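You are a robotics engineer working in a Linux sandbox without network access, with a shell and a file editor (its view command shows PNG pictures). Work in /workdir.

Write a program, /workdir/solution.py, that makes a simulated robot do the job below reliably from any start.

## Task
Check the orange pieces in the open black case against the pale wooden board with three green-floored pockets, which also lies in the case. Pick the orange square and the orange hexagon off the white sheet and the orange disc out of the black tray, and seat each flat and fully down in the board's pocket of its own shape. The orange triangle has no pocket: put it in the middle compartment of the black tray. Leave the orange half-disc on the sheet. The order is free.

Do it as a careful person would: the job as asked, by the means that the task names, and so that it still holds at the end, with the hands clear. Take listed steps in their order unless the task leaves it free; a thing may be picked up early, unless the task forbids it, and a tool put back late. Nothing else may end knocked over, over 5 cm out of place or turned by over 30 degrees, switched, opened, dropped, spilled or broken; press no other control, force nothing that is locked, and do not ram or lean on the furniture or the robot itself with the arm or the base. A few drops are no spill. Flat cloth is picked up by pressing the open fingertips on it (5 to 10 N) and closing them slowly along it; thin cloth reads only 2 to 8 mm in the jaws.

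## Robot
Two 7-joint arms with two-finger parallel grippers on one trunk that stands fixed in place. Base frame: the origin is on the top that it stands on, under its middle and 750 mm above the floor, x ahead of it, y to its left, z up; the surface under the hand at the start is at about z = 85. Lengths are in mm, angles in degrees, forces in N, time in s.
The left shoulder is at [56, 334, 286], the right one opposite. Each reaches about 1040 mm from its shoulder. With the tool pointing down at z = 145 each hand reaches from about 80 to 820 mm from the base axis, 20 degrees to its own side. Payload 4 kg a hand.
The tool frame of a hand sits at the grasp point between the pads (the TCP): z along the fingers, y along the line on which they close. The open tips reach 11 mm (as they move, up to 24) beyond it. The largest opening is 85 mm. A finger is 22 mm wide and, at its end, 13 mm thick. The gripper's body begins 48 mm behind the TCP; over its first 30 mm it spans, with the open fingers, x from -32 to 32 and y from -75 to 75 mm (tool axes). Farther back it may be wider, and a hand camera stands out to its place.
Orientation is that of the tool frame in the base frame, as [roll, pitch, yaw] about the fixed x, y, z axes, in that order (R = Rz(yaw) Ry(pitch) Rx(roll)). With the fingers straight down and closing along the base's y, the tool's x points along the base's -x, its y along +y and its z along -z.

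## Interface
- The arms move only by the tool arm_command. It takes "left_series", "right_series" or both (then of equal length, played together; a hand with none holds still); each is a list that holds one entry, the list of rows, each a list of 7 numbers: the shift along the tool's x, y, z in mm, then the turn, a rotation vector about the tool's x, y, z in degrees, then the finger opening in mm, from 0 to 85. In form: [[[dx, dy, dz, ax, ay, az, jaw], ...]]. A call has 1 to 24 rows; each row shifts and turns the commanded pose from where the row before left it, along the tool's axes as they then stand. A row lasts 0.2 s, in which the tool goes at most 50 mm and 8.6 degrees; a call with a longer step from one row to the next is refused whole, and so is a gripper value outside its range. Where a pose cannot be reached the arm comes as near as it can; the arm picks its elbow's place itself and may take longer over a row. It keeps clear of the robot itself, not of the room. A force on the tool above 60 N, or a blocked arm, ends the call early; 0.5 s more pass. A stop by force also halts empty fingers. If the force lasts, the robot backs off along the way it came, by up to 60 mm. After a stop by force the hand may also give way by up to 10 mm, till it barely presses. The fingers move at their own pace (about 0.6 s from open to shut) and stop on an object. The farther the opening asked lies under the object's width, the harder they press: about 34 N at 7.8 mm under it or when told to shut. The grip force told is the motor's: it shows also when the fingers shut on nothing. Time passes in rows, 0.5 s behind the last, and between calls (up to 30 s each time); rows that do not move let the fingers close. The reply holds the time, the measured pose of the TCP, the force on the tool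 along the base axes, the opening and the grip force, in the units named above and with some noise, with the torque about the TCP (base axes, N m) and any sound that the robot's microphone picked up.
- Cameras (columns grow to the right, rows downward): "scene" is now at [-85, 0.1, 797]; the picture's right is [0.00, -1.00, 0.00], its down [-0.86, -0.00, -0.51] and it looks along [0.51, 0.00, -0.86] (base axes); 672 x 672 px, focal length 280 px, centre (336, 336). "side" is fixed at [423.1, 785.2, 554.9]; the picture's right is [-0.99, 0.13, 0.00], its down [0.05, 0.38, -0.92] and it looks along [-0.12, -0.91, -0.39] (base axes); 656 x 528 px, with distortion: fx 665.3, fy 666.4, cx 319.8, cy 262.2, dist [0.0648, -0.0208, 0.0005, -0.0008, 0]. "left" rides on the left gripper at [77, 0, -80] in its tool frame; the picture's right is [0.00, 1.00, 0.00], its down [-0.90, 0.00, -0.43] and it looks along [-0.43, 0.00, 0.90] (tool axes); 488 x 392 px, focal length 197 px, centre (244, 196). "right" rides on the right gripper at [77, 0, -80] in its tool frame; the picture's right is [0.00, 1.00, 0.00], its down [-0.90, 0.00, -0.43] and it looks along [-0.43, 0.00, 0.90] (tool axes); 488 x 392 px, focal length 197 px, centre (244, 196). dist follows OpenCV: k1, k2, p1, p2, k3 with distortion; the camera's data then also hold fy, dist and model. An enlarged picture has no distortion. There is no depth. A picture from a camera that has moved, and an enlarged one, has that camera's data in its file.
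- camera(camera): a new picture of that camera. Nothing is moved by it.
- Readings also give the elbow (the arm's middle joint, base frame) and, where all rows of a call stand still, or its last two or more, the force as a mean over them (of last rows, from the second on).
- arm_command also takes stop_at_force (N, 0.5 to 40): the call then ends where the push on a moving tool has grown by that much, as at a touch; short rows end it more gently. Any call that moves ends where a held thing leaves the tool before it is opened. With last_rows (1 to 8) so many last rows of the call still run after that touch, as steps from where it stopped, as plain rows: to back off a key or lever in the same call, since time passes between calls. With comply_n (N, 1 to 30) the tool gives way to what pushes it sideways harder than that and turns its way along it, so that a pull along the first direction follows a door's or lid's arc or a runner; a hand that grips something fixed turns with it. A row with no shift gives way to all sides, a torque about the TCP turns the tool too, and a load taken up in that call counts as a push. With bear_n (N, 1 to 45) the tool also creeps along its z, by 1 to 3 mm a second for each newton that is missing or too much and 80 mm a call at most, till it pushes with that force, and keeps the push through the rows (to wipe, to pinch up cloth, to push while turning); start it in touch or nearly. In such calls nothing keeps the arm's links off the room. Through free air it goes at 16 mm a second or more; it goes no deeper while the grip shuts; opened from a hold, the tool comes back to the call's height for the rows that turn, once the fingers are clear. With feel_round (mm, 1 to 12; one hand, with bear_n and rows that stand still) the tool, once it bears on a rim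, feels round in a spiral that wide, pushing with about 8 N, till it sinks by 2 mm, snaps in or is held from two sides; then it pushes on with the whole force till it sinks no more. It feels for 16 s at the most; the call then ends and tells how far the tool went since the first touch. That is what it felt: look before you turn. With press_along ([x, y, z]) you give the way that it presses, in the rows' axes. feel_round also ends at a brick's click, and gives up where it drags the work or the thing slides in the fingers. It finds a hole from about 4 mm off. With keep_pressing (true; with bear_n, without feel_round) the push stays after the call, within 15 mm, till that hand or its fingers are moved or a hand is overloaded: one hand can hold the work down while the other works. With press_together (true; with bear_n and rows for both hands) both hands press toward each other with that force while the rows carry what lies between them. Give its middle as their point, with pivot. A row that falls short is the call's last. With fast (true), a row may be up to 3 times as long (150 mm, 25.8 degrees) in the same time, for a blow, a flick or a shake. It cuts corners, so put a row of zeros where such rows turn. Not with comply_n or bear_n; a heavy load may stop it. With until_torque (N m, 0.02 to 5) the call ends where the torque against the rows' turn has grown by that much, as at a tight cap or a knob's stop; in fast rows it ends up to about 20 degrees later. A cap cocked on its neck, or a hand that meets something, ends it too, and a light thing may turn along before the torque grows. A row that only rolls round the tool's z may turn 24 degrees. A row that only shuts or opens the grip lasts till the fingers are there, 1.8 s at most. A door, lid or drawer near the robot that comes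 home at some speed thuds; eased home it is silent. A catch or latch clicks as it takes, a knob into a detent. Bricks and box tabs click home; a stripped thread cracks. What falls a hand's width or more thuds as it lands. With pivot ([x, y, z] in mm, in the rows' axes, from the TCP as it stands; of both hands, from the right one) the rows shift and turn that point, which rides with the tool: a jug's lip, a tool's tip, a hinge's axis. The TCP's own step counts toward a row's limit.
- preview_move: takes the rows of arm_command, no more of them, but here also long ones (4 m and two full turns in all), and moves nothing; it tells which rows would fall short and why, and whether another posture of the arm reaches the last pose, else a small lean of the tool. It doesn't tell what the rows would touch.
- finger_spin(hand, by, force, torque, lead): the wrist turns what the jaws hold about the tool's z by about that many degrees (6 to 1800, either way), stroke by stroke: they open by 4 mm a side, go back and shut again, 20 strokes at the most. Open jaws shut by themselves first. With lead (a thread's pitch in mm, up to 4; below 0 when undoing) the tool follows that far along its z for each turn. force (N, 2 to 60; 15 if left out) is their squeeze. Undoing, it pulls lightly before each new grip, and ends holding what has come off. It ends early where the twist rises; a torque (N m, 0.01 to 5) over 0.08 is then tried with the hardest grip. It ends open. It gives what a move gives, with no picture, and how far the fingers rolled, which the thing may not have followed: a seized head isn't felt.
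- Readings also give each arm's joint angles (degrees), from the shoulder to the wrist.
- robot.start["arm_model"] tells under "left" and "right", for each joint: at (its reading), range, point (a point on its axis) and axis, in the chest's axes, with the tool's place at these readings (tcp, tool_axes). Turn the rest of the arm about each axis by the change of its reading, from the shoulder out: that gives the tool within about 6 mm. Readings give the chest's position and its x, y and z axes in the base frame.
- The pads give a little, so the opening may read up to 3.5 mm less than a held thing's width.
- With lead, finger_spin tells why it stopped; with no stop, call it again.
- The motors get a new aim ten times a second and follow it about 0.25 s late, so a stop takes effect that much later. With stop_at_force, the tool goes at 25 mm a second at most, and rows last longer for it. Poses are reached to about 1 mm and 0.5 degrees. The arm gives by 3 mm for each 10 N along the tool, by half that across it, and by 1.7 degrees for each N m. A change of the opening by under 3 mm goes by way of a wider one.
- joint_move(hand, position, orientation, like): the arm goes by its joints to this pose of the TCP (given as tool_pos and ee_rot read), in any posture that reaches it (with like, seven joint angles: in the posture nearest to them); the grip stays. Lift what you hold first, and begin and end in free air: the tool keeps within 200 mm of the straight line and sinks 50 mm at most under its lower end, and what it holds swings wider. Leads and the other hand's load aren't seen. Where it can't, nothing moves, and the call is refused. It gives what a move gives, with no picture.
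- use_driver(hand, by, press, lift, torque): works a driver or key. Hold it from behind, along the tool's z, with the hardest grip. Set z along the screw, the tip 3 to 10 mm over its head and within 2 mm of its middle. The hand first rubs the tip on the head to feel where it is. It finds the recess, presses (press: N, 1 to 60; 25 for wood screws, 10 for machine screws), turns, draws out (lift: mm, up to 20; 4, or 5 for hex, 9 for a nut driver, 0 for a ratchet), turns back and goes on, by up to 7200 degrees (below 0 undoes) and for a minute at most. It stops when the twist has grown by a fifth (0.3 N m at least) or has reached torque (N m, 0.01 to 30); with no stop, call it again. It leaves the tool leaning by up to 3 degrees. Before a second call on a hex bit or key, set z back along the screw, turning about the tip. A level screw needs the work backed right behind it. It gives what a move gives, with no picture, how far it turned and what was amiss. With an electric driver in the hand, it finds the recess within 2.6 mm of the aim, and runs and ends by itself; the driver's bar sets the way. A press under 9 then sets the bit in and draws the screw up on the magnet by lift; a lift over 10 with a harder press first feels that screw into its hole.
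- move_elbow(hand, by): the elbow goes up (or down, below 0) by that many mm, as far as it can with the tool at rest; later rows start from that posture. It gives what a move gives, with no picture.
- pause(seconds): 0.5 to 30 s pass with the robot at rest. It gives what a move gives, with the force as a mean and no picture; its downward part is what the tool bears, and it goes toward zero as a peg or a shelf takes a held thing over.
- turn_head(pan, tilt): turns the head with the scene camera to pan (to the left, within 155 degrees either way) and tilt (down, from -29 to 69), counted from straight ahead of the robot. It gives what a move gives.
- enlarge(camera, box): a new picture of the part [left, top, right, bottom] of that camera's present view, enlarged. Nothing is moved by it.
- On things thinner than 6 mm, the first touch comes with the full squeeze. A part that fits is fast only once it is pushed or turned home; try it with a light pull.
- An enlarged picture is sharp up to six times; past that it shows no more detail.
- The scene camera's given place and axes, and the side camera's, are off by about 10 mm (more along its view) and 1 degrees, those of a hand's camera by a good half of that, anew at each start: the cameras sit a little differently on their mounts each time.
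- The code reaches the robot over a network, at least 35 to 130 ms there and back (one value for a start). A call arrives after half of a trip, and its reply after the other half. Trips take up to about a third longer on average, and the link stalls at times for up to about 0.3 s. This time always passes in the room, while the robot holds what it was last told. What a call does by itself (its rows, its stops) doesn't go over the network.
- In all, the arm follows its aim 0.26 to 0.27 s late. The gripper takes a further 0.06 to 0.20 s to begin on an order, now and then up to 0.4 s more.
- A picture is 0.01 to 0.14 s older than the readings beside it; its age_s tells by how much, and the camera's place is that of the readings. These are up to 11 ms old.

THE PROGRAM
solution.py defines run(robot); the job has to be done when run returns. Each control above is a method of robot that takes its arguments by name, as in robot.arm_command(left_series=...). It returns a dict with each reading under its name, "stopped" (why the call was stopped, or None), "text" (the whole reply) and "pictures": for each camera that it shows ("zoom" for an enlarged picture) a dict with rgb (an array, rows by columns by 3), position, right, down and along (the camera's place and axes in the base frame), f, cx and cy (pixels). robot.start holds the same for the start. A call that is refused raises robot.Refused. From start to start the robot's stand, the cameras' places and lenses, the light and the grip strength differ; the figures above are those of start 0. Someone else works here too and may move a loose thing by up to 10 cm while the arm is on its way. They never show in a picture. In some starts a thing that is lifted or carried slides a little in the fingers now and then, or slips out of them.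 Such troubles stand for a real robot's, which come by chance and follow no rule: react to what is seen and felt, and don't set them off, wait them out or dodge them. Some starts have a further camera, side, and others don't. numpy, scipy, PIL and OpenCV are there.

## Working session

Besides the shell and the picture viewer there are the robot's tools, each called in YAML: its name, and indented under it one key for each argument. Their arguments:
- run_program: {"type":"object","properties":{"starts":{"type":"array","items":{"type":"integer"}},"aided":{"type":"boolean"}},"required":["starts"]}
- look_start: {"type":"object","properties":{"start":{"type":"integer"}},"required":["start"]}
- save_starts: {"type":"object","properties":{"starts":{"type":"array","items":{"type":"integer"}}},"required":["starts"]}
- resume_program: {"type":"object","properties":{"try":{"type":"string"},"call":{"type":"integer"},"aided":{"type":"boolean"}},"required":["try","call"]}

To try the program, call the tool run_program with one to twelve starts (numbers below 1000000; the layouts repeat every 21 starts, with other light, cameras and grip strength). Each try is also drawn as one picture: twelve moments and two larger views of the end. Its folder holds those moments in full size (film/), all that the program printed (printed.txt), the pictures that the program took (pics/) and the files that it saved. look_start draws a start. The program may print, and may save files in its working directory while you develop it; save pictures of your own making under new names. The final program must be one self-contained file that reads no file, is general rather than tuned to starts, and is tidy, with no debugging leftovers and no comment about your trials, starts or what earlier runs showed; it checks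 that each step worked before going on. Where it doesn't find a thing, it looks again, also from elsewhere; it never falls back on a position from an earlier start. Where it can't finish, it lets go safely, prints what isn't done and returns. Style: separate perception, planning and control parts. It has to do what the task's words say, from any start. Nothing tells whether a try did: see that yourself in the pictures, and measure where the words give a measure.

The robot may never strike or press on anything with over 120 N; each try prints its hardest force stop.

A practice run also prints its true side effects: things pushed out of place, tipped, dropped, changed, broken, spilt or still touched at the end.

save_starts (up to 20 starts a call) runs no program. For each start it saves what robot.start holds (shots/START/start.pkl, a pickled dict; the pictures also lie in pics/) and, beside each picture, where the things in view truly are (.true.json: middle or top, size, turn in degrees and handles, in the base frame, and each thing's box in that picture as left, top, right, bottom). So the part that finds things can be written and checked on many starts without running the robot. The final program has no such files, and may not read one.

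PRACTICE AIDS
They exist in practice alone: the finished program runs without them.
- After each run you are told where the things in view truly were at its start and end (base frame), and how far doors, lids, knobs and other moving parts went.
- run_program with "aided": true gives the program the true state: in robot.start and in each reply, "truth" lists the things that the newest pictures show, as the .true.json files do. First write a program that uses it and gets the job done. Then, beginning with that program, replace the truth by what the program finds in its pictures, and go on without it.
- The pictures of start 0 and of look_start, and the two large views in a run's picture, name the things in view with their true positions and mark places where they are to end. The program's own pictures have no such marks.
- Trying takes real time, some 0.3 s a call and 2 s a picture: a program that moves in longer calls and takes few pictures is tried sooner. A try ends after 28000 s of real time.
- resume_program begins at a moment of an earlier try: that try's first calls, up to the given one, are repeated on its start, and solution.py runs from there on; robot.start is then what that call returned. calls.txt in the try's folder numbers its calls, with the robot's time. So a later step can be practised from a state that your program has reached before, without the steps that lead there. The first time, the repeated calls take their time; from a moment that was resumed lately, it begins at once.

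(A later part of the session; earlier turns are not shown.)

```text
truly, at the start (base frame, mm): triangle piece middle [460.0, 105.0, 91.0], turned -90.0 degrees; sorting tray middle compartment top [568.0, 52.0, 88.0], turned -90.0 degrees; square piece middle [381.0, 75.0, 91.0], turned -123.0 degrees; shape board square pocket top [229.0, 140.0, 91.0], turned -90.0 degrees; disc piece middle [571.0, 119.0, 92.0], turned -90.0 degrees; shape board disc pocket top [229.0, 70.0, 91.0], turned -90.0 degrees; hexagon piece middle [349.0, -10.0, 91.0], turned -90.0 degrees; shape board hexagon pocket top [229.0, 0.0, 91.0], turned -90.0 degrees; dimmer knob middle [439.0, -127.0, 377.0], turned to 180.0 degrees (shut 0.0, open 270.0); light dimmer middle [422.0, -123.0, 377.0], turned to 0.0 degrees (shut 0.0, open 50.0); ribbon cable middle [421.0, 386.0, 119.0], turned to 0.0 degrees (shut -70.0, open 70.0); ribbon cable middle [436.0, 376.0, 107.0], turned to -0.0 degrees (shut -70.0, open 70.0); ribbon cable middle [428.0, 330.0, 92.0], turned to 0.0 degrees (shut -70.0, open 70.0); black supply lead middle [390.0, 376.0, 111.0]; ribbon cable middle [450.0, 421.0, 121.0], turned to 0.0 degrees (shut -70.0, open 70.0); red supply lead middle [385.0, 377.0, 109.0]
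truly, at the end (base frame, mm): triangle piece middle [566.0, 45.0, 92.0], turned -89.0 degrees; sorting tray middle compartment top [568.0, 52.0, 88.0], turned -90.0 degrees; square piece middle [229.0, 141.0, 94.0], turned 180.0 degrees; shape board square pocket top [229.0, 140.0, 91.0], turned -90.0 degrees; disc piece middle [229.0, 69.0, 94.0], turned -32.0 degrees; shape board disc pocket top [229.0, 70.0, 91.0], turned -90.0 degrees; hexagon piece middle [229.0, 0.0, 94.0], turned -90.0 degrees; shape board hexagon pocket top [229.0, 0.0, 91.0], turned -90.0 degrees; barrel plug middle [374.0, 322.0, 91.0], turned -93.0 degrees; ribbon cable middle [428.0, 330.0, 92.0], turned to 0.0 degrees (shut -70.0, open 70.0); black supply lead middle [390.0, 376.0, 111.0]; red supply lead middle [385.0, 377.0, 109.0]; ribbon cable middle [421.0, 386.0, 119.0], turned to 0.0 degrees (shut -70.0, open 70.0); ribbon cable middle [436.0, 376.0, 107.0], turned to -0.0 degrees (shut -70.0, open 70.0); dimmer knob middle [439.0, -127.0, 377.0], turned to 180.0 degrees (shut 0.0, open 270.0); light dimmer middle [422.0, -123.0, 377.0], turned to 0.0 degrees (shut 0.0, open 50.0)
truly, parts that move: dimmer knob turns from 0 (shut) to 270 (open) degrees: 180 at the start, 180 to 180 on the way, 180 at the end; light dimmer turns from 0 (shut) to 50 (open) degrees: 0 at the start, 0 to 0 on the way, 0 at the end; ribbon cable turns from -70 (shut) to 70 (open) degrees: 0 at the start, 0 to 0 on the way, 0 at the end; ribbon cable turns from -70 (shut) to 70 (open) degrees: -0 at the start, -0 to -0 on the way, -0 at the end; ribbon cable turns from -70 (shut) to 70 (open) degrees: 0 at the start, 0 to 0 on the way, 0 at the end; ribbon cable turns from -70 (shut) to 70 (open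) degrees: 0 at the start, 0 to 0 on the way, 0 at the end; carrying handle turns from 0 (shut) to 90 (open) degrees: -0 at the start, -0 to -0 on the way, -0 at the end; right latch lever turns from 0 (shut) to 110 (open) degrees: -0 at the start, -0 to -0 on the way, -0 at the end
Done: all four pieces are in place, and the half-disc is on the sheet.

start 77: the program ran to its end; ended at 362 s after 225 calls; force stops 0; side effects: none; picture: runs/024_start77/film.png
truly, at the start (base frame, mm): triangle piece middle [460.0, 55.0, 91.0], turned -90.0 degrees; sorting tray middle compartment top [568.0, 2.0, 88.0], turned -90.0 degrees; square piece middle [381.0, 25.0, 91.0], turned -123.0 degrees; shape board square pocket top [229.0, 90.0, 91.0], turned -90.0 degrees; disc piece middle [571.0, 69.0, 92.0], turned -90.0 degrees; shape board disc pocket top [229.0, 20.0, 91.0], turned -90.0 degrees; hexagon piece middle [349.0, -60.0, 91.0], turned -90.0 degrees; shape board hexagon pocket top [229.0, -50.0, 91.0], turned -90.0 degrees; dimmer knob middle [439.0, -177.0, 377.0], turned to 180.0 degrees (shut 0.0, open 270.0); light dimmer middle [422.0, -173.0, 377.0], turned to 0.0 degrees (shut 0.0, open 50.0); ribbon cable middle [421.0, 336.0, 119.0], turned to 0.0 degrees (shut -70.0, open 70.0); ribbon cable middle [436.0, 326.0, 107.0], turned to -0.0 degrees (shut -70.0, open 70.0); ribbon cable middle [428.0, 280.0, 92.0], turned to 0.0 degrees (shut -70.0, open 70.0); ribbon cable middle [450.0, 371.0, 121.0], turned to 0.0 degrees (shut -70.0, open 70.0); black supply lead middle [390.0, 326.0, 111.0]; red supply lead middle [385.0, 327.0, 109.0]
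truly, at the end (base frame, mm): triangle piece middle [569.0, -3.0, 92.0], turned -89.0 degrees; sorting tray middle compartment top [568.0, 2.0, 88.0], turned -90.0 degrees; square piece middle [228.0, 90.0, 94.0], turned 90.0 degrees; shape board square pocket top [229.0, 90.0, 91.0], turned -90.0 degrees; disc piece middle [230.0, 19.0, 94.0], turned -32.0 degrees; shape board disc pocket top [229.0, 20.0, 91.0], turned -90.0 degrees; hexagon piece middle [228.0, -51.0, 94.0], turned -30.0 degrees; shape board hexagon pocket top [229.0, -50.0, 91.0], turned -90.0 degrees; barrel plug middle [374.0, 272.0, 91.0], turned -93.0 degrees; ribbon cable middle [428.0, 280.0, 92.0], turned to 0.0 degrees (shut -70.0, open 70.0); black supply lead middle [390.0, 326.0, 111.0]; red supply lead middle [385.0, 327.0, 109.0]; ribbon cable middle [421.0, 336.0, 119.0], turned to 0.0 degrees (shut -70.0, open 70.0); ribbon cable middle [436.0, 326.0, 107.0], turned to -0.0 degrees (shut -70.0, open 70.0); dimmer knob middle [439.0, -177.0, 377.0], turned to 180.0 degrees (shut 0.0, open 270.0); light dimmer middle [422.0, -173.0, 377.0], turned to 0.0 degrees (shut 0.0, open 50.0)
truly, parts that move: dimmer knob turns from 0 (shut) to 270 (open) degrees: 180 at the start, 180 to 180 on the way, 180 at the end; light dimmer turns from 0 (shut) to 50 (open) degrees: 0 at the start, 0 to 0 on the way, 0 at the end; ribbon cable turns from -70 (shut) to 70 (open) degrees: 0 at the start, 0 to 0 on the way, 0 at the end; ribbon cable turns from -70 (shut) to 70 (open) degrees: -0 at the start, -0 to -0 on the way, -0 at the end; ribbon cable turns from -70 (shut) to 70 (open) degrees: 0 at the start, 0 to 0 on the way, 0 at the end; ribbon cable turns from -70 (shut) to 70 (open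) degrees: 0 at the start, 0 to 0 on the way, 0 at the end; carrying handle turns from 0 (shut) to 90 (open) degrees: -0 at the start, -0 to -0 on the way, -0 at the end; right latch lever turns from 0 (shut) to 110 (open) degrees: -0 at the start, -0 to -0 on the way, -0 at the end
Looking again: the left arm was stopped: stopped in row 14 (left hand): the held thing left the tool; the commanded pose is now the measured one.
Looking again: the left arm was stopped: stopped in row 8 (left hand): the held thing left the tool; the commanded pose is now the measured one.
Done: all four pieces are in place, and the half-disc is on the sheet.

start 78: the program ran to its end; ended at 240 s after 151 calls; force stops 0; side effects: none; picture: runs/024_start78/film.png
truly, at the start (base frame, mm): triangle piece middle [460.0, 55.0, 91.0], turned -90.0 degrees; sorting tray middle compartment top [568.0, 2.0, 88.0], turned -90.0 degrees; square piece middle [381.0, 25.0, 91.0], turned -123.0 degrees; shape board square pocket top [229.0, 90.0, 91.0], turned -90.0 degrees; disc piece middle [571.0, 69.0, 92.0], turned -90.0 degrees; shape board disc pocket top [229.0, 20.0, 91.0], turned -90.0 degrees; hexagon piece middle [349.0, -60.0, 91.0], turned -90.0 degrees; shape board hexagon pocket top [229.0, -50.0, 91.0], turned -90.0 degrees; dimmer knob middle [439.0, -177.0, 377.0], turned to 180.0 degrees (shut 0.0, open 270.0); light dimmer middle [422.0, -173.0, 377.0], turned to 0.0 degrees (shut 0.0, open 50.0); focus ring middle [400.0, 0.0, 526.0], turned to 0.0 degrees (shut -60.0, open 60.0); ribbon cable middle [421.0, 336.0, 119.0], turned to 0.0 degrees (shut -70.0, open 70.0); black supply lead middle [390.0, 326.0, 111.0]; red supply lead middle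 [385.0, 327.0, 109.0]; ribbon cable middle [436.0, 326.0, 107.0], turned to -0.0 degrees (shut -70.0, open 70.0); barrel plug middle [374.0, 272.0, 91.0], turned -93.0 degrees
truly, at the end (base frame, mm): triangle piece middle [567.0, -4.0, 92.0], turned -90.0 degrees; sorting tray middle compartment top [568.0, 2.0, 88.0], turned -90.0 degrees; square piece middle [229.0, 91.0, 94.0], turned 180.0 degrees; shape board square pocket top [229.0, 90.0, 91.0], turned -90.0 degrees; disc piece middle [230.0, 20.0, 94.0], turned -32.0 degrees; shape board disc pocket top [229.0, 20.0, 91.0], turned -90.0 degrees; hexagon piece middle [230.0, -50.0, 94.0], turned -90.0 degrees; shape board hexagon pocket top [229.0, -50.0, 91.0], turned -90.0 degrees; barrel plug middle [374.0, 272.0, 91.0], turned -93.0 degrees; ribbon cable middle [428.0, 280.0, 92.0], turned to 0.0 degrees (shut -70.0, open 70.0); black supply lead middle [390.0, 326.0, 111.0]; red supply lead middle [385.0, 327.0, 109.0]; ribbon cable middle [421.0, 336.0, 119.0], turned to 0.0 degrees (shut -70.0, open 70.0); ribbon cable middle [436.0, 326.0, 107.0], turned to -0.0 degrees (shut -70.0, open 70.0); dimmer knob middle [439.0, -177.0, 377.0], turned to 180.0 degrees (shut 0.0, open 270.0); light dimmer middle [422.0, -173.0, 377.0], turned to 0.0 degrees (shut 0.0, open 50.0)
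truly, parts that move: dimmer knob turns from 0 (shut) to 270 (open) degrees: 180 at the start, 180 to 180 on the way, 180 at the end; light dimmer turns from 0 (shut) to 50 (open) degrees: 0 at the start, 0 to 0 on the way, 0 at the end; focus ring turns from -60 (shut) to 60 (open) degrees: 0 at the start, 0 to 0 on the way, 0 at the end; ribbon cable turns from -70 (shut) to 70 (open) degrees: 0 at the start, 0 to 0 on the way, 0 at the end; ribbon cable turns from -70 (shut) to 70 (open) degrees: -0 at the start, -0 to -0 on the way, -0 at the end; ribbon cable turns from -70 (shut) to 70 (open) degrees: 0 at the start, 0 to 0 on the way, 0 at the end; carrying handle turns from 0 (shut) to 90 (open) degrees: -0 at the start, -0 to -0 on the way, -0 at the end; right latch lever turns from 0 (shut) to 110 (open) degrees: -0 at the start, -0 to -0 on the way, -0 at the end
Done: all four pieces are in place, and the half-disc is on the sheet.

start 79: the program ran to its end; ended at 314 s after 196 calls; force stops 0; side effects: none; picture: runs/024_start79/film.png
truly, at the start (base frame, mm): triangle piece middle [460.0, 55.0, 91.0], turned -90.0 degrees; sorting tray middle compartment top [568.0, 2.0, 88.0], turned -90.0 degrees; square piece middle [381.0, 25.0, 91.0], turned -123.0 degrees; shape board square pocket top [229.0, 90.0, 91.0], turned -90.0 degrees; disc piece middle [571.0, 69.0, 92.0], turned -90.0 degrees; shape board disc pocket top [229.0, 20.0, 91.0], turned -90.0 degrees; hexagon piece middle [349.0, -60.0, 91.0], turned -90.0 degrees; shape board hexagon pocket top [229.0, -50.0, 91.0], turned -90.0 degrees; dimmer knob middle [439.0, -177.0, 377.0], turned to 180.0 degrees (shut 0.0, open 270.0); light dimmer middle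 [422.0, -173.0, 377.0], turned to 0.0 degrees (shut 0.0, open 50.0); focus ring middle [400.0, 0.0, 526.0], turned to 0.0 degrees (shut -60.0, open 60.0); ribbon cable middle [421.0, 336.0, 119.0], turned to 0.0 degrees (shut -70.0, open 70.0); ribbon cable middle [428.0, 280.0, 92.0], turned to 0.0 degrees (shut -70.0, open 70.0); black supply lead middle [390.0, 326.0, 111.0]; barrel plug middle [374.0, 272.0, 91.0], turned -93.0 degrees; red supply lead middle [385.0, 327.0, 109.0]
truly, at the end (base frame, mm): triangle piece middle [568.0, -4.0, 92.0], turned -89.0 degrees; sorting tray middle compartment top [568.0, 2.0, 88.0], turned -90.0 degrees; square piece middle [230.0, 90.0, 94.0], turned -180.0 degrees; shape board square pocket top [229.0, 90.0, 91.0], turned -90.0 degrees; disc piece middle [229.0, 20.0, 94.0], turned -32.0 degrees; shape board disc pocket top [229.0, 20.0, 91.0], turned -90.0 degrees; hexagon piece middle [228.0, -51.0, 94.0], turned -90.0 degrees; shape board hexagon pocket top [229.0, -50.0, 91.0], turned -90.0 degrees; barrel plug middle [374.0, 272.0, 91.0], turned -93.0 degrees; ribbon cable middle [428.0, 280.0, 92.0], turned to 0.0 degrees (shut -70.0, open 70.0); black supply lead middle [390.0, 326.0, 111.0]; red supply lead middle [385.0, 327.0, 109.0]; ribbon cable middle [421.0, 336.0, 119.0], turned to 0.0 degrees (shut -70.0, open 70.0); ribbon cable middle [436.0, 326.0, 107.0], turned to -0.0 degrees (shut -70.0, open 70.0); dimmer knob middle [439.0, -177.0, 377.0], turned to 180.0 degrees (shut 0.0, open 270.0); ribbon cable middle [450.0, 371.0, 121.0], turned to 0.0 degrees (shut -70.0, open 70.0)
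truly, parts that move: dimmer knob turns from 0 (shut) to 270 (open) degrees: 180 at the start, 180 to 180 on the way, 180 at the end; light dimmer turns from 0 (shut) to 50 (open) degrees: 0 at the start, 0 to 0 on the way, 0 at the end; focus ring turns from -60 (shut) to 60 (open) degrees: 0 at the start, 0 to 0 on the way, 0 at the end; ribbon cable turns from -70 (shut) to 70 (open) degrees: 0 at the start, 0 to 0 on the way, 0 at the end; ribbon cable turns from -70 (shut) to 70 (open) degrees: 0 at the start, 0 to 0 on the way, 0 at the end; ribbon cable turns from -70 (shut) to 70 (open) degrees: -0 at the start, -0 to -0 on the way, -0 at the end; carrying handle turns from 0 (shut) to 90 (open) degrees: -0 at the start, -0 to -0 on the way, -0 at the end; left latch lever turns from 0 (shut) to 110 (open) degrees: -0 at the start, -0 to -0 on the way, -0 at the end
Looking again: the left arm was stopped: stopped in row 21 (left hand): the held thing left the tool; the commanded pose is now the measured one.
Done: all four pieces are in place, and the half-disc is on the sheet.

start 80: the program ran to its end; ended at 395 s after 236 calls; force stops 0; side effects: none; picture: runs/024_start80/film.png
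truly, at the start (base frame, mm): triangle piece middle [460.0, 55.0, 91.0], turned -90.0 degrees; sorting tray middle compartment top [568.0, 2.0, 88.0], turned -90.0 degrees; square piece middle [381.0, 25.0, 91.0], turned -123.0 degrees; shape board square pocket top [229.0, 90.0, 91.0], turned -90.0 degrees; disc piece middle [571.0, 69.0, 92.0], turned -90.0 degrees; shape board disc pocket top [229.0, 20.0, 91.0], turned -90.0 degrees; hexagon piece middle [349.0, -60.0, 91.0], turned -90.0 degrees; shape board hexagon pocket top [229.0, -50.0, 91.0], turned -90.0 degrees; dimmer knob middle [439.0, -177.0, 377.0], turned to 180.0 degrees (shut 0.0, open 270.0); light dimmer middle [422.0, -173.0, 377.0], turned to 0.0 degrees (shut 0.0, open 50.0); focus ring middle [400.0, 0.0, 526.0], turned to 0.0 degrees (shut -60.0, open 60.0); black thumb screw middle [378.0, -149.0, 104.0], turned to -0.0 degrees (shut 0.0, open 180.0); semicircle piece middle [437.0, -24.0, 91.0], turned 37.0 degrees; black sorting tray middle [568.0, 2.0, 101.0], turned -90.0 degrees; white sheet middle [399.0, 0.0, 87.0], turned -90.0 degrees; stop button rim middle [239.0, -146.0, 104.0], turned to -0.0 degrees (shut 0.0, open 50.0)
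truly, at the end (base frame, mm): triangle piece middle [568.0, -4.0, 92.0], turned -89.0 degrees; sorting tray middle compartment top [568.0, 2.0, 88.0], turned -90.0 degrees; square piece middle [229.0, 91.0, 94.0], turned -179.0 degrees; shape board square pocket top [229.0, 90.0, 91.0], turned -90.0 degrees; disc piece middle [231.0, 20.0, 95.0], turned 141.0 degrees; shape board disc pocket top [229.0, 20.0, 91.0], turned -90.0 degrees; hexagon piece middle [228.0, -50.0, 94.0], turned -90.0 degrees; shape board hexagon pocket top [229.0, -50.0, 91.0], turned -90.0 degrees; barrel plug middle [374.0, 272.0, 91.0], turned -93.0 degrees; ribbon cable middle [428.0, 280.0, 92.0], turned to 0.0 degrees (shut -70.0, open 70.0); dimmer knob middle [439.0, -177.0, 377.0], turned to 180.0 degrees (shut 0.0, open 270.0); black supply lead middle [390.0, 326.0, 111.0]; red supply lead middle [385.0, 327.0, 109.0]; ribbon cable middle [421.0, 336.0, 119.0], turned to 0.0 degrees (shut -70.0, open 70.0); light dimmer middle [422.0, -173.0, 377.0], turned to 0.0 degrees (shut 0.0, open 50.0); ribbon cable middle [436.0, 326.0, 107.0], turned to -0.0 degrees (shut -70.0, open 70.0)
truly, parts that move: dimmer knob turns from 0 (shut) to 270 (open) degrees: 180 at the start, 180 to 180 on the way, 180 at the end; light dimmer turns from 0 (shut) to 50 (open) degrees: 0 at the start, 0 to 0 on the way, 0 at the end; focus ring turns from -60 (shut) to 60 (open) degrees: 0 at the start, 0 to 0 on the way, 0 at the end; black thumb screw turns from 0 (shut) to 180 (open) degrees: -0 at the start, -0 to -0 on the way, -0 at the end; stop button rim turns from 0 (shut) to 50 (open) degrees: -0 at the start, -0 to -0 on the way, -0 at the end; ribbon cable turns from -70 (shut) to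 70 (open) degrees: 0 at the start, 0 to 0 on the way, 0 at the end; ribbon cable turns from -70 (shut) to 70 (open) degrees: 0 at the start, 0 to 0 on the way, 0 at the end; ribbon cable turns from -70 (shut) to 70 (open) degrees: -0 at the start, -0 to -0 on the way, -0 at the end
Looking again: the left arm was stopped: stopped in row 21 (left hand): the held thing left the tool; the commanded pose is now the measured one.
Looking again: the left arm was stopped: stopped in row 9 (left hand): the held thing left the tool; the commanded pose is now the measured one.
Looking again: the left arm was stopped: stopped in row 11 (left hand): the held thing left the tool; the commanded pose is now the measured one.
Done: all four pieces are in place, and the half-disc is on the sheet.

start 81: the program ran to its end; ended at 281 s after 180 calls; force stops 0; side effects: none; picture: runs/024_start81/film.png
truly, at the start (base frame, mm): triangle piece middle [460.0, 55.0, 91.0], turned -90.0 degrees; sorting tray middle compartment top [568.0, 2.0, 88.0], turned -90.0 degrees; square piece middle [381.0, 25.0, 91.0], turned -123.0 degrees; shape board square pocket top [229.0, 90.0, 91.0], turned -90.0 degrees; disc piece middle [571.0, 69.0, 92.0], turned -90.0 degrees; shape board disc pocket top [229.0, 20.0, 91.0], turned -90.0 degrees; hexagon piece middle [349.0, -60.0, 91.0], turned -90.0 degrees; shape board hexagon pocket top [229.0, -50.0, 91.0], turned -90.0 degrees; dimmer knob middle [439.0, -177.0, 377.0], turned to 180.0 degrees (shut 0.0, open 270.0); light dimmer middle [422.0, -173.0, 377.0], turned to 0.0 degrees (shut 0.0, open 50.0); focus ring middle [400.0, 0.0, 526.0], turned to 0.0 degrees (shut -60.0, open 60.0); ribbon cable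 middle [421.0, 336.0, 119.0], turned to 0.0 degrees (shut -70.0, open 70.0); black supply lead middle [390.0, 326.0, 111.0]; ribbon cable middle [428.0, 280.0, 92.0], turned to 0.0 degrees (shut -70.0, open 70.0); red supply lead middle [385.0, 327.0, 109.0]; ribbon cable middle [436.0, 326.0, 107.0], turned to -0.0 degrees (shut -70.0, open 70.0)
truly, at the end (base frame, mm): triangle piece middle [566.0, -2.0, 92.0], turned -88.0 degrees; sorting tray middle compartment top [568.0, 3.0, 88.0], turned -90.0 degrees; square piece middle [229.0, 91.0, 94.0], turned 180.0 degrees; shape board square pocket top [229.0, 90.0, 91.0], turned -90.0 degrees; disc piece middle [230.0, 19.0, 94.0], turned -31.0 degrees; shape board disc pocket top [229.0, 20.0, 91.0], turned -90.0 degrees; hexagon piece middle [229.0, -51.0, 94.0], turned -30.0 degrees; shape board hexagon pocket top [229.0, -50.0, 91.0], turned -90.0 degrees; barrel plug middle [374.0, 272.0, 91.0], turned -93.0 degrees; ribbon cable middle [428.0, 280.0, 92.0], turned to 0.0 degrees (shut -70.0, open 70.0); black supply lead middle [390.0, 326.0, 111.0]; red supply lead middle [385.0, 327.0, 109.0]; dimmer knob middle [439.0, -177.0, 377.0], turned to 180.0 degrees (shut 0.0, open 270.0); ribbon cable middle [421.0, 336.0, 119.0], turned to 0.0 degrees (shut -70.0, open 70.0); ribbon cable middle [436.0, 326.0, 107.0], turned to -0.0 degrees (shut -70.0, open 70.0); light dimmer middle [422.0, -173.0, 377.0], turned to 0.0 degrees (shut 0.0, open 50.0)
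truly, parts that move: dimmer knob turns from 0 (shut) to 270 (open) degrees: 180 at the start, 180 to 180 on the way, 180 at the end; light dimmer turns from 0 (shut) to 50 (open) degrees: 0 at the start, 0 to 0 on the way, 0 at the end; focus ring turns from -60 (shut) to 60 (open) degrees: 0 at the start, 0 to 0 on the way, 0 at the end; ribbon cable turns from -70 (shut) to 70 (open) degrees: 0 at the start, 0 to 0 on the way, 0 at the end; ribbon cable turns from -70 (shut) to 70 (open) degrees: 0 at the start, 0 to 0 on the way, 0 at the end; ribbon cable turns from -70 (shut) to 70 (open) degrees: -0 at the start, -0 to -0 on the way, -0 at the end; carrying handle turns from 0 (shut) to 90 (open) degrees: -0 at the start, -0 to -0 on the way, -0 at the end; right latch lever turns from 0 (shut) to 110 (open) degrees: -0 at the start, -0 to -0 on the way, -0 at the end
Looking again: the hexagon is not where it was expected.
Done: all four pieces are in place, and the half-disc is on the sheet.

start 82: the program ran to its end; ended at 302 s after 187 calls; force stops 0; side effects: none; picture: runs/024_start82/film.png
truly, at the start (base frame, mm): triangle piece middle [460.0, 55.0, 91.0], turned -90.0 degrees; sorting tray middle compartment top [568.0, 2.0, 88.0], turned -90.0 degrees; square piece middle [381.0, 25.0, 91.0], turned -123.0 degrees; shape board square pocket top [229.0, 90.0, 91.0], turned -90.0 degrees; disc piece middle [571.0, 69.0, 92.0], turned -90.0 degrees; shape board disc pocket top [229.0, 20.0, 91.0], turned -90.0 degrees; hexagon piece middle [349.0, -60.0, 91.0], turned -90.0 degrees; shape board hexagon pocket top [229.0, -50.0, 91.0], turned -90.0 degrees; dimmer knob middle [439.0, -177.0, 377.0], turned to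 180.0 degrees (shut 0.0, open 270.0); light dimmer middle [422.0, -173.0, 377.0], turned to 0.0 degrees (shut 0.0, open 50.0); ribbon cable middle [421.0, 336.0, 119.0], turned to 0.0 degrees (shut -70.0, open 70.0); ribbon cable middle [436.0, 326.0, 107.0], turned to -0.0 degrees (shut -70.0, open 70.0); ribbon cable middle [428.0, 280.0, 92.0], turned to 0.0 degrees (shut -70.0, open 70.0); ribbon cable middle [450.0, 371.0, 121.0], turned to 0.0 degrees (shut -70.0, open 70.0); black supply lead middle [390.0, 326.0, 111.0]; red supply lead middle [385.0, 327.0, 109.0]
truly, at the end (base frame, mm): triangle piece middle [568.0, -4.0, 92.0], turned -90.0 degrees; sorting tray middle compartment top [568.0, 2.0, 88.0], turned -90.0 degrees; square piece middle [228.0, 90.0, 94.0], turned 180.0 degrees; shape board square pocket top [229.0, 90.0, 91.0], turned -90.0 degrees; disc piece middle [229.0, 19.0, 94.0], turned -32.0 degrees; shape board disc pocket top [229.0, 20.0, 91.0], turned -90.0 degrees; hexagon piece middle [230.0, -50.0, 94.0], turned -31.0 degrees; shape board hexagon pocket top [229.0, -50.0, 91.0], turned -90.0 degrees; barrel plug middle [374.0, 272.0, 91.0], turned -93.0 degrees; ribbon cable middle [428.0, 280.0, 92.0], turned to 0.0 degrees (shut -70.0, open 70.0); black supply lead middle [390.0, 326.0, 111.0]; red supply lead middle [385.0, 327.0, 109.0]; ribbon cable middle [421.0, 336.0, 119.0], turned to 0.0 degrees (shut -70.0, open 70.0); dimmer knob middle [439.0, -177.0, 377.0], turned to 180.0 degrees (shut 0.0, open 270.0); ribbon cable middle [436.0, 326.0, 107.0], turned to -0.0 degrees (shut -70.0, open 70.0); light dimmer middle [422.0, -173.0, 377.0], turned to 0.0 degrees (shut 0.0, open 50.0)
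truly, parts that move: dimmer knob turns from 0 (shut) to 270 (open) degrees: 180 at the start, 180 to 180 on the way, 180 at the end; light dimmer turns from 0 (shut) to 50 (open) degrees: 0 at the start, 0 to 0 on the way, 0 at the end; ribbon cable turns from -70 (shut) to 70 (open) degrees: 0 at the start, 0 to 0 on the way, 0 at the end; ribbon cable turns from -70 (shut) to 70 (open) degrees: -0 at the start, -0 to -0 on the way, -0 at the end; ribbon cable turns from -70 (shut) to 70 (open) degrees: 0 at the start, 0 to 0 on the way, 0 at the end; ribbon cable turns from -70 (shut) to 70 (open) degrees: 0 at the start, 0 to 0 on the way, 0 at the end; right latch lever turns from 0 (shut) to 110 (open) degrees: -0 at the start, -0 to -0 on the way, -0 at the end; carrying handle turns from 0 (shut) to 90 (open) degrees: -0 at the start, -0 to -0 on the way, -0 at the end
Looking again: the board is not where it was.
Done: all four pieces are in place, and the half-disc is on the sheet.

start 83: the program ran to its end; ended at 255 s after 157 calls; force stops 0; side effects: none; picture: runs/024_start83/film.png
truly, at the start (base frame, mm): triangle piece middle [460.0, 55.0, 91.0], turned -90.0 degrees; sorting tray middle compartment top [568.0, 2.0, 88.0], turned -90.0 degrees; square piece middle [381.0, 25.0, 91.0], turned -123.0 degrees; shape board square pocket top [229.0, 90.0, 91.0], turned -90.0 degrees; disc piece middle [571.0, 69.0, 92.0], turned -90.0 degrees; shape board disc pocket top [229.0, 20.0, 91.0], turned -90.0 degrees; hexagon piece middle [349.0, -60.0, 91.0], turned -90.0 degrees; shape board hexagon pocket top [229.0, -50.0, 91.0], turned -90.0 degrees; dimmer knob middle [439.0, -177.0, 377.0], turned to 180.0 degrees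 (shut 0.0, open 270.0); light dimmer middle [422.0, -173.0, 377.0], turned to 0.0 degrees (shut 0.0, open 50.0); focus ring middle [400.0, 0.0, 526.0], turned to 0.0 degrees (shut -60.0, open 60.0); ribbon cable middle [421.0, 336.0, 119.0], turned to 0.0 degrees (shut -70.0, open 70.0); black supply lead middle [390.0, 326.0, 111.0]; red supply lead middle [385.0, 327.0, 109.0]; ribbon cable middle [428.0, 280.0, 92.0], turned to 0.0 degrees (shut -70.0, open 70.0); barrel plug middle [374.0, 272.0, 91.0], turned -93.0 degrees
truly, at the end (base frame, mm): triangle piece middle [568.0, -4.0, 92.0], turned -90.0 degrees; sorting tray middle compartment top [568.0, 1.0, 88.0], turned -90.0 degrees; square piece middle [228.0, 90.0, 94.0], turned 180.0 degrees; shape board square pocket top [229.0, 90.0, 91.0], turned -90.0 degrees; disc piece middle [230.0, 20.0, 94.0], turned -34.0 degrees; shape board disc pocket top [229.0, 20.0, 91.0], turned -90.0 degrees; hexagon piece middle [229.0, -50.0, 94.0], turned -90.0 degrees; shape board hexagon pocket top [229.0, -50.0, 91.0], turned -90.0 degrees; barrel plug middle [374.0, 272.0, 91.0], turned -93.0 degrees; ribbon cable middle [428.0, 280.0, 92.0], turned to 0.0 degrees (shut -70.0, open 70.0); black supply lead middle [390.0, 326.0, 111.0]; red supply lead middle [385.0, 327.0, 109.0]; ribbon cable middle [421.0, 336.0, 119.0], turned to 0.0 degrees (shut -70.0, open 70.0); ribbon cable middle [436.0, 326.0, 107.0], turned to -0.0 degrees (shut -70.0, open 70.0); dimmer knob middle [439.0, -177.0, 377.0], turned to 180.0 degrees (shut 0.0, open 270.0); light dimmer middle [422.0, -173.0, 377.0], turned to 0.0 degrees (shut 0.0, open 50.0)
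truly, parts that move: dimmer knob turns from 0 (shut) to 270 (open) degrees: 180 at the start, 180 to 180 on the way, 180 at the end; light dimmer turns from 0 (shut) to 50 (open) degrees: 0 at the start, 0 to 0 on the way, 0 at the end; focus ring turns from -60 (shut) to 60 (open) degrees: 0 at the start, 0 to 0 on the way, 0 at the end; ribbon cable turns from -70 (shut) to 70 (open) degrees: 0 at the start, 0 to 0 on the way, 0 at the end; ribbon cable turns from -70 (shut) to 70 (open) degrees: 0 at the start, 0 to 0 on the way, 0 at the end; ribbon cable turns from -70 (shut) to 70 (open) degrees: -0 at the start, -0 to -0 on the way, -0 at the end; ribbon cable turns from -70 (shut) to 70 (open) degrees: 0 at the start, 0 to 0 on the way, 0 at the end; carrying handle turns from 0 (shut) to 90 (open) degrees: -0 at the start, -0 to -0 on the way, -0 at the end
Done: all four pieces are in place, and the half-disc is on the sheet.

start 84: the program ran to its end; ended at 561 s after 330 calls; force stops 0; side effects: none; picture: runs/024_start84/film.png
truly, at the start (base frame, mm): triangle piece middle [509.0, 55.0, 91.0], turned -90.0 degrees; sorting tray middle compartment top [618.0, 2.0, 88.0], turned -90.0 degrees; square piece middle [431.0, 25.0, 91.0], turned -123.0 degrees; shape board square pocket top [279.0, 90.0, 91.0], turned -90.0 degrees; disc piece middle [621.0, 69.0, 92.0], turned -90.0 degrees; shape board disc pocket top [279.0, 20.0, 91.0], turned -90.0 degrees; hexagon piece middle [399.0, -60.0, 91.0], turned -90.0 degrees; shape board hexagon pocket top [279.0, -50.0, 91.0], turned -90.0 degrees; light dimmer middle [472.0, -173.0, 377.0], turned to 0.0 degrees (shut 0.0, open 50.0); dimmer knob middle [489.0, -177.0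, 377.0], turned to 180.0 degrees (shut 0.0, open 270.0); focus ring middle [450.0, 0.0, 526.0], turned to 0.0 degrees (shut -60.0, open 60.0); stop button rim middle [289.0, -146.0, 104.0], turned to -0.0 degrees (shut 0.0, open 50.0); emergency stop button middle [289.0, -146.0, 104.0], slid to -0.0 (shut 0.0, open 4.0); barrel plug middle [424.0, 272.0, 91.0], turned -93.0 degrees; black thumb screw middle [428.0, -149.0, 104.0], turned to -0.0 degrees (shut 0.0, open 180.0); black supply lead middle [440.0, 326.0, 111.0]
truly, at the end (base frame, mm): triangle piece middle [621.0, -4.0, 92.0], turned -89.0 degrees; sorting tray middle compartment top [621.0, 2.0, 88.0], turned -90.0 degrees; square piece middle [279.0, 90.0, 94.0], turned 180.0 degrees; shape board square pocket top [279.0, 90.0, 91.0], turned -90.0 degrees; disc piece middle [279.0, 20.0, 94.0], turned -93.0 degrees; shape board disc pocket top [279.0, 20.0, 91.0], turned -90.0 degrees; hexagon piece middle [278.0, -50.0, 94.0], turned -31.0 degrees; shape board hexagon pocket top [279.0, -50.0, 91.0], turned -90.0 degrees; barrel plug middle [424.0, 272.0, 91.0], turned -93.0 degrees; ribbon cable middle [478.0, 280.0, 92.0], turned to 0.0 degrees (shut -70.0, open 70.0); black supply lead middle [440.0, 326.0, 111.0]; red supply lead middle [435.0, 327.0, 109.0]; ribbon cable middle [471.0, 336.0, 119.0], turned to 0.0 degrees (shut -70.0, open 70.0); ribbon cable middle [485.0, 326.0, 107.0], turned to -0.0 degrees (shut -70.0, open 70.0); ribbon cable middle [500.0, 371.0, 121.0], turned to 0.0 degrees (shut -70.0, open 70.0); white sheet middle [455.0, -2.0, 87.0], turned -89.0 degrees
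truly, parts that move: light dimmer turns from 0 (shut) to 50 (open) degrees: 0 at the start, 0 to 0 on the way, 0 at the end; dimmer knob turns from 0 (shut) to 270 (open) degrees: 180 at the start, 180 to 180 on the way, 180 at the end; focus ring turns from -60 (shut) to 60 (open) degrees: 0 at the start, 0 to 0 on the way, 0 at the end; stop button rim turns from 0 (shut) to 50 (open) degrees: -0 at the start, -0 to -0 on the way, -0 at the end; emergency stop button slides from 0 (shut) to 4 (open) mm: -0 at the start, -0 to -0 on the way, -0 at the end; black thumb screw turns from 0 (shut) to 180 (open) degrees: -0 at the start, -0 to -0 on the way, -0 at the end; ribbon cable turns from -70 (shut) to 70 (open) degrees: 0 at the start, 0 to 0 on the way, 0 at the end; ribbon cable turns from -70 (shut) to 70 (open) degrees: 0 at the start, 0 to 0 on the way, 0 at the end
Looking again: the left arm was stopped: stopped in row 19 (left hand): the held thing left the tool; the commanded pose is now the measured one.
Looking again: the left arm was stopped: stopped in row 8 (left hand): the held thing left the tool; the commanded pose is now the measured one.
Looking again: the left arm was stopped: stopped in row 10 (left hand): the held thing left the tool; the commanded pose is now the measured one.
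Looking again: the left arm was stopped: stopped in row 8 (left hand): the held thing left the tool; the commanded pose is now the measured one.
Done: all four pieces are in place, and the half-disc is on the sheet.
```

View /workdir/runs/024_start80/film.png

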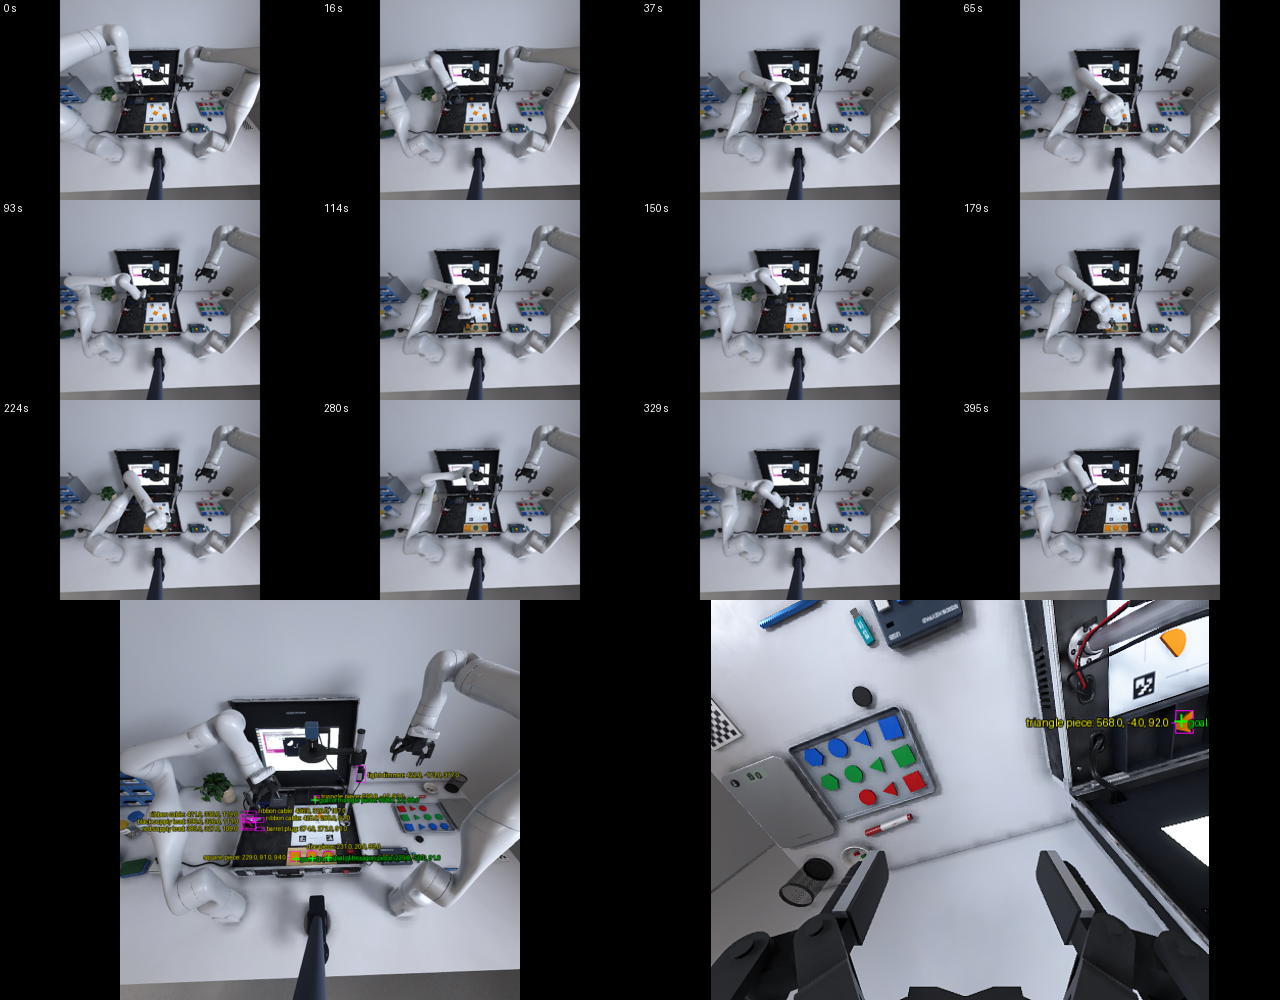

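```bash
cd /workdir && ls runs/024_start80 runs/024_start80/pics | head -120; cat runs/024_start80/calls.txt | cut -c1-150 | tail -90; cat dev/zm.py; cat dev/hook.py
```

```text
runs/024_start80:
calls.txt
film
film.png
pics
printed.txt
solution.py

runs/024_start80/pics:
000_left.json
000_left.png
000_right.json
000_right.png
000_scene.json
000_scene.png
000_side.json
000_side.png
001_scene.json
001_scene.png
010_zoom.json
010_zoom.png
017_zoom.json
017_zoom.png
020_zoom.json
020_zoom.png
026_zoom.json
026_zoom.png
030_zoom.json
030_zoom.png
033_zoom.json
033_zoom.png
037_zoom.json
037_zoom.png
041_zoom.json
041_zoom.png
043_zoom.json
043_zoom.png
050_zoom.json
050_zoom.png
053_zoom.json
053_zoom.png
058_zoom.json
058_zoom.png
062_zoom.json
062_zoom.png
065_zoom.json
065_zoom.png
067_zoom.json
067_zoom.png
071_zoom.json
071_zoom.png
079_zoom.json
079_zoom.png
090_zoom.json
090_zoom.png
094_zoom.json
094_zoom.png
099_zoom.json
099_zoom.png
102_zoom.json
102_zoom.png
106_zoom.json
106_zoom.png
108_zoom.json
108_zoom.png
112_zoom.json
112_zoom.png
116_zoom.json
116_zoom.png
123_zoom.json
123_zoom.png
125_zoom.json
125_zoom.png
126_zoom.json
126_zoom.png
132_zoom.json
132_zoom.png
135_zoom.json
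135_zoom.png
145_zoom.json
145_zoom.png
153_zoom.json
153_zoom.png
156_zoom.json
156_zoom.png
157_zoom.json
157_zoom.png
168_zoom.json
168_zoom.png
171_zoom.json
171_zoom.png
179_zoom.json
179_zoom.png
186_zoom.json
186_zoom.png
189_zoom.json
189_zoom.png
192_zoom.json
192_zoom.png
196_zoom.json
196_zoom.png
200_zoom.json
200_zoom.png
207_zoom.json
207_zoom.png
217_zoom.json
217_zoom.png
220_zoom.json
220_zoom.png
225_zoom.json
225_zoom.png
228_zoom.json
228_zoom.png
231_zoom.json
231_zoom.png
235_zoom.json
235_zoom.png
239_zoom.json
239_zoom.png
244_zoom.json
147 242.3 s move_elbow
148 245.6 s arm_command
149 246.8 s move_elbow
150 246.9 s enlarge
151 248.7 s arm_command
152 250.7 s arm_command
153 251.6 s arm_command
154 252.6 s arm_command
155 254.2 s arm_command
156 254.4 s enlarge
157 256.5 s arm_command
158 260.6 s arm_command
159 260.7 s enlarge
160 262.3 s arm_command
161 263.8 s arm_command
162 263.9 s enlarge
163 265.0 s arm_command
164 267.3 s arm_command
165 267.4 s enlarge
166 271.2 s arm_command
167 274.0 s arm_command
168 275.1 s move_elbow
169 275.2 s enlarge
170 277.8 s arm_command
171 279.8 s arm_command
172 280.6 s arm_command
173 281.8 s arm_command
174 284.1 s arm_command
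175 284.2 s enlarge
176 287.9 s arm_command
177 292.1 s arm_command
178 294.8 s arm_command
179 295.9 s arm_command
180 297.5 s arm_command
181 298.9 s move_elbow
182 300.9 s arm_command
183 302.2 s arm_command
184 302.3 s enlarge
185 303.8 s move_elbow
186 306.1 s arm_command
187 306.2 s enlarge
188 308.0 s move_elbow
189 309.6 s arm_command
190 312.5 s arm_command
191 312.6 s enlarge
192 314.5 s move_elbow
193 317.2 s arm_command
194 317.3 s enlarge
195 323.2 s arm_command
196 325.9 s arm_command
197 325.9 s enlarge
198 327.2 s move_elbow
199 329.3 s arm_command
200 329.4 s enlarge
201 332.5 s arm_command
202 334.1 s move_elbow
203 336.7 s arm_command
204 336.8 s enlarge
205 339.9 s arm_command
206 341.3 s move_elbow
207 343.9 s arm_command
208 345.3 s move_elbow
209 345.4 s enlarge
210 347.1 s arm_command
211 348.9 s arm_command
212 349.7 s arm_command
213 351.0 s arm_command
214 352.6 s arm_command
215 352.7 s enlarge
216 356.6 s arm_command
217 357.9 s move_elbow
218 361.4 s arm_command
219 362.9 s move_elbow
220 365.7 s arm_command
221 366.8 s arm_command
222 368.4 s arm_command
223 370.3 s move_elbow
224 373.6 s arm_command
225 374.8 s arm_command
226 374.9 s enlarge
227 377.4 s arm_command
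228 377.5 s enlarge
229 379.2 s move_elbow
230 380.9 s arm_command
231 383.8 s arm_command
232 383.9 s enlarge
233 385.8 s move_elbow
234 388.5 s arm_command
235 388.6 s enlarge
236 395.2 s arm_command
import sys,glob
from PIL import Image, ImageDraw
d,a,b=sys.argv[1],int(sys.argv[2]),int(sys.argv[3]); n=int(sys.argv[4]) if len(sys.argv)>4 else 5
fs=sorted(glob.glob(d+'/pics/*zoom.png')); print(len(fs))
sel=fs[a:b]; W=1500//n;H=W*392//488
im=Image.new('RGB',(W*n,H*((len(sel)+n-1)//n)))
for i,f in enumerate(sel):
    p=Image.open(f).resize((W,H)); ImageDraw.Draw(p).text((4,4),f'{a+i} '+f[-12:-9],fill=(255,255,0))
    im.paste(p,((i%n)*W,(i//n)*H))
im.save(sys.argv[5] if len(sys.argv)>5 else 'm1.png')


# ---- practice-only recorder
import pickle, sys, traceback, time as _time
_run = run; _cur = [0, 0]
class _Rec:
    def __init__(s, robot):
        s._r = robot; s.start = robot.start; s.Refused = robot.Refused; s.log = []; s.pics = []; s.last = robot.start
    def __getattr__(s, name):
        f = getattr(s._r, name)
        def call(**kw):
            fr = sys._getframe(1); tags = []
            while fr: tags.append(fr.f_code.co_name); fr = fr.f_back
            tag = '/'.join(t for t in tags[::-1] if not t.startswith('_') and t not in ('run', 'run_path', '<module>', '_call', 'hand_shot', 'hand_picture', 'picture', 'main', '_play'))
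            r = f(**kw)
            if name == 'enlarge': _notes.append(f'      [call {len(s.log)+1} pic {len(s.pics)}]') if 0 else None; _cur[:] = [len(s.log)+1, len(s.pics)]
            if 'left_tool_pos' in r: s.last = r
            s.log.append(dict(call=name, kw=kw, tag=tag, **{a: b for a, b in r.items() if a != 'pictures'}))
            for c, p in (r.get('pictures') or {}).items():
                s.pics.append(dict(p, tag=tag[-40:], cam=c, n=len(s.log), truth=r.get('truth'), state={a: b for a, b in s.last.items() if a != 'pictures'}))
            return r
        return call
_notes=[]; _print=print
def print(*a, **k):
    _notes.append(' '.join(map(str,a))); _print(*a, **k)
def note(*items):
    with np.printoptions(precision=1, suppress=True, linewidth=200):
        _notes.append(f'{_cur[0]:3d}/{_cur[1]:<3d} '+' '.join(str(round(item, 2) if isinstance(item, float) else item) for item in items))
def run(robot):
    rec = _Rec(robot); t = _time.process_time()
    try: _run(rec)
    except Exception: traceback.print_exc(file=sys.stdout)
    print('cpu', round(_time.process_time() - t), 'time', rec.last['time'], 'calls', len(rec.log), 'pics', len(rec.pics))
    open('notes.txt','w').write('\n'.join(_notes)+'\n')
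    pickle.dump(dict(log=rec.log, pics=rec.pics, start=dict(robot.start)), open('out.pkl', 'wb'))
```

```bash
cd /workdir && python dev/zm.py runs/024_start80 40 60 4
```

```text
56
```

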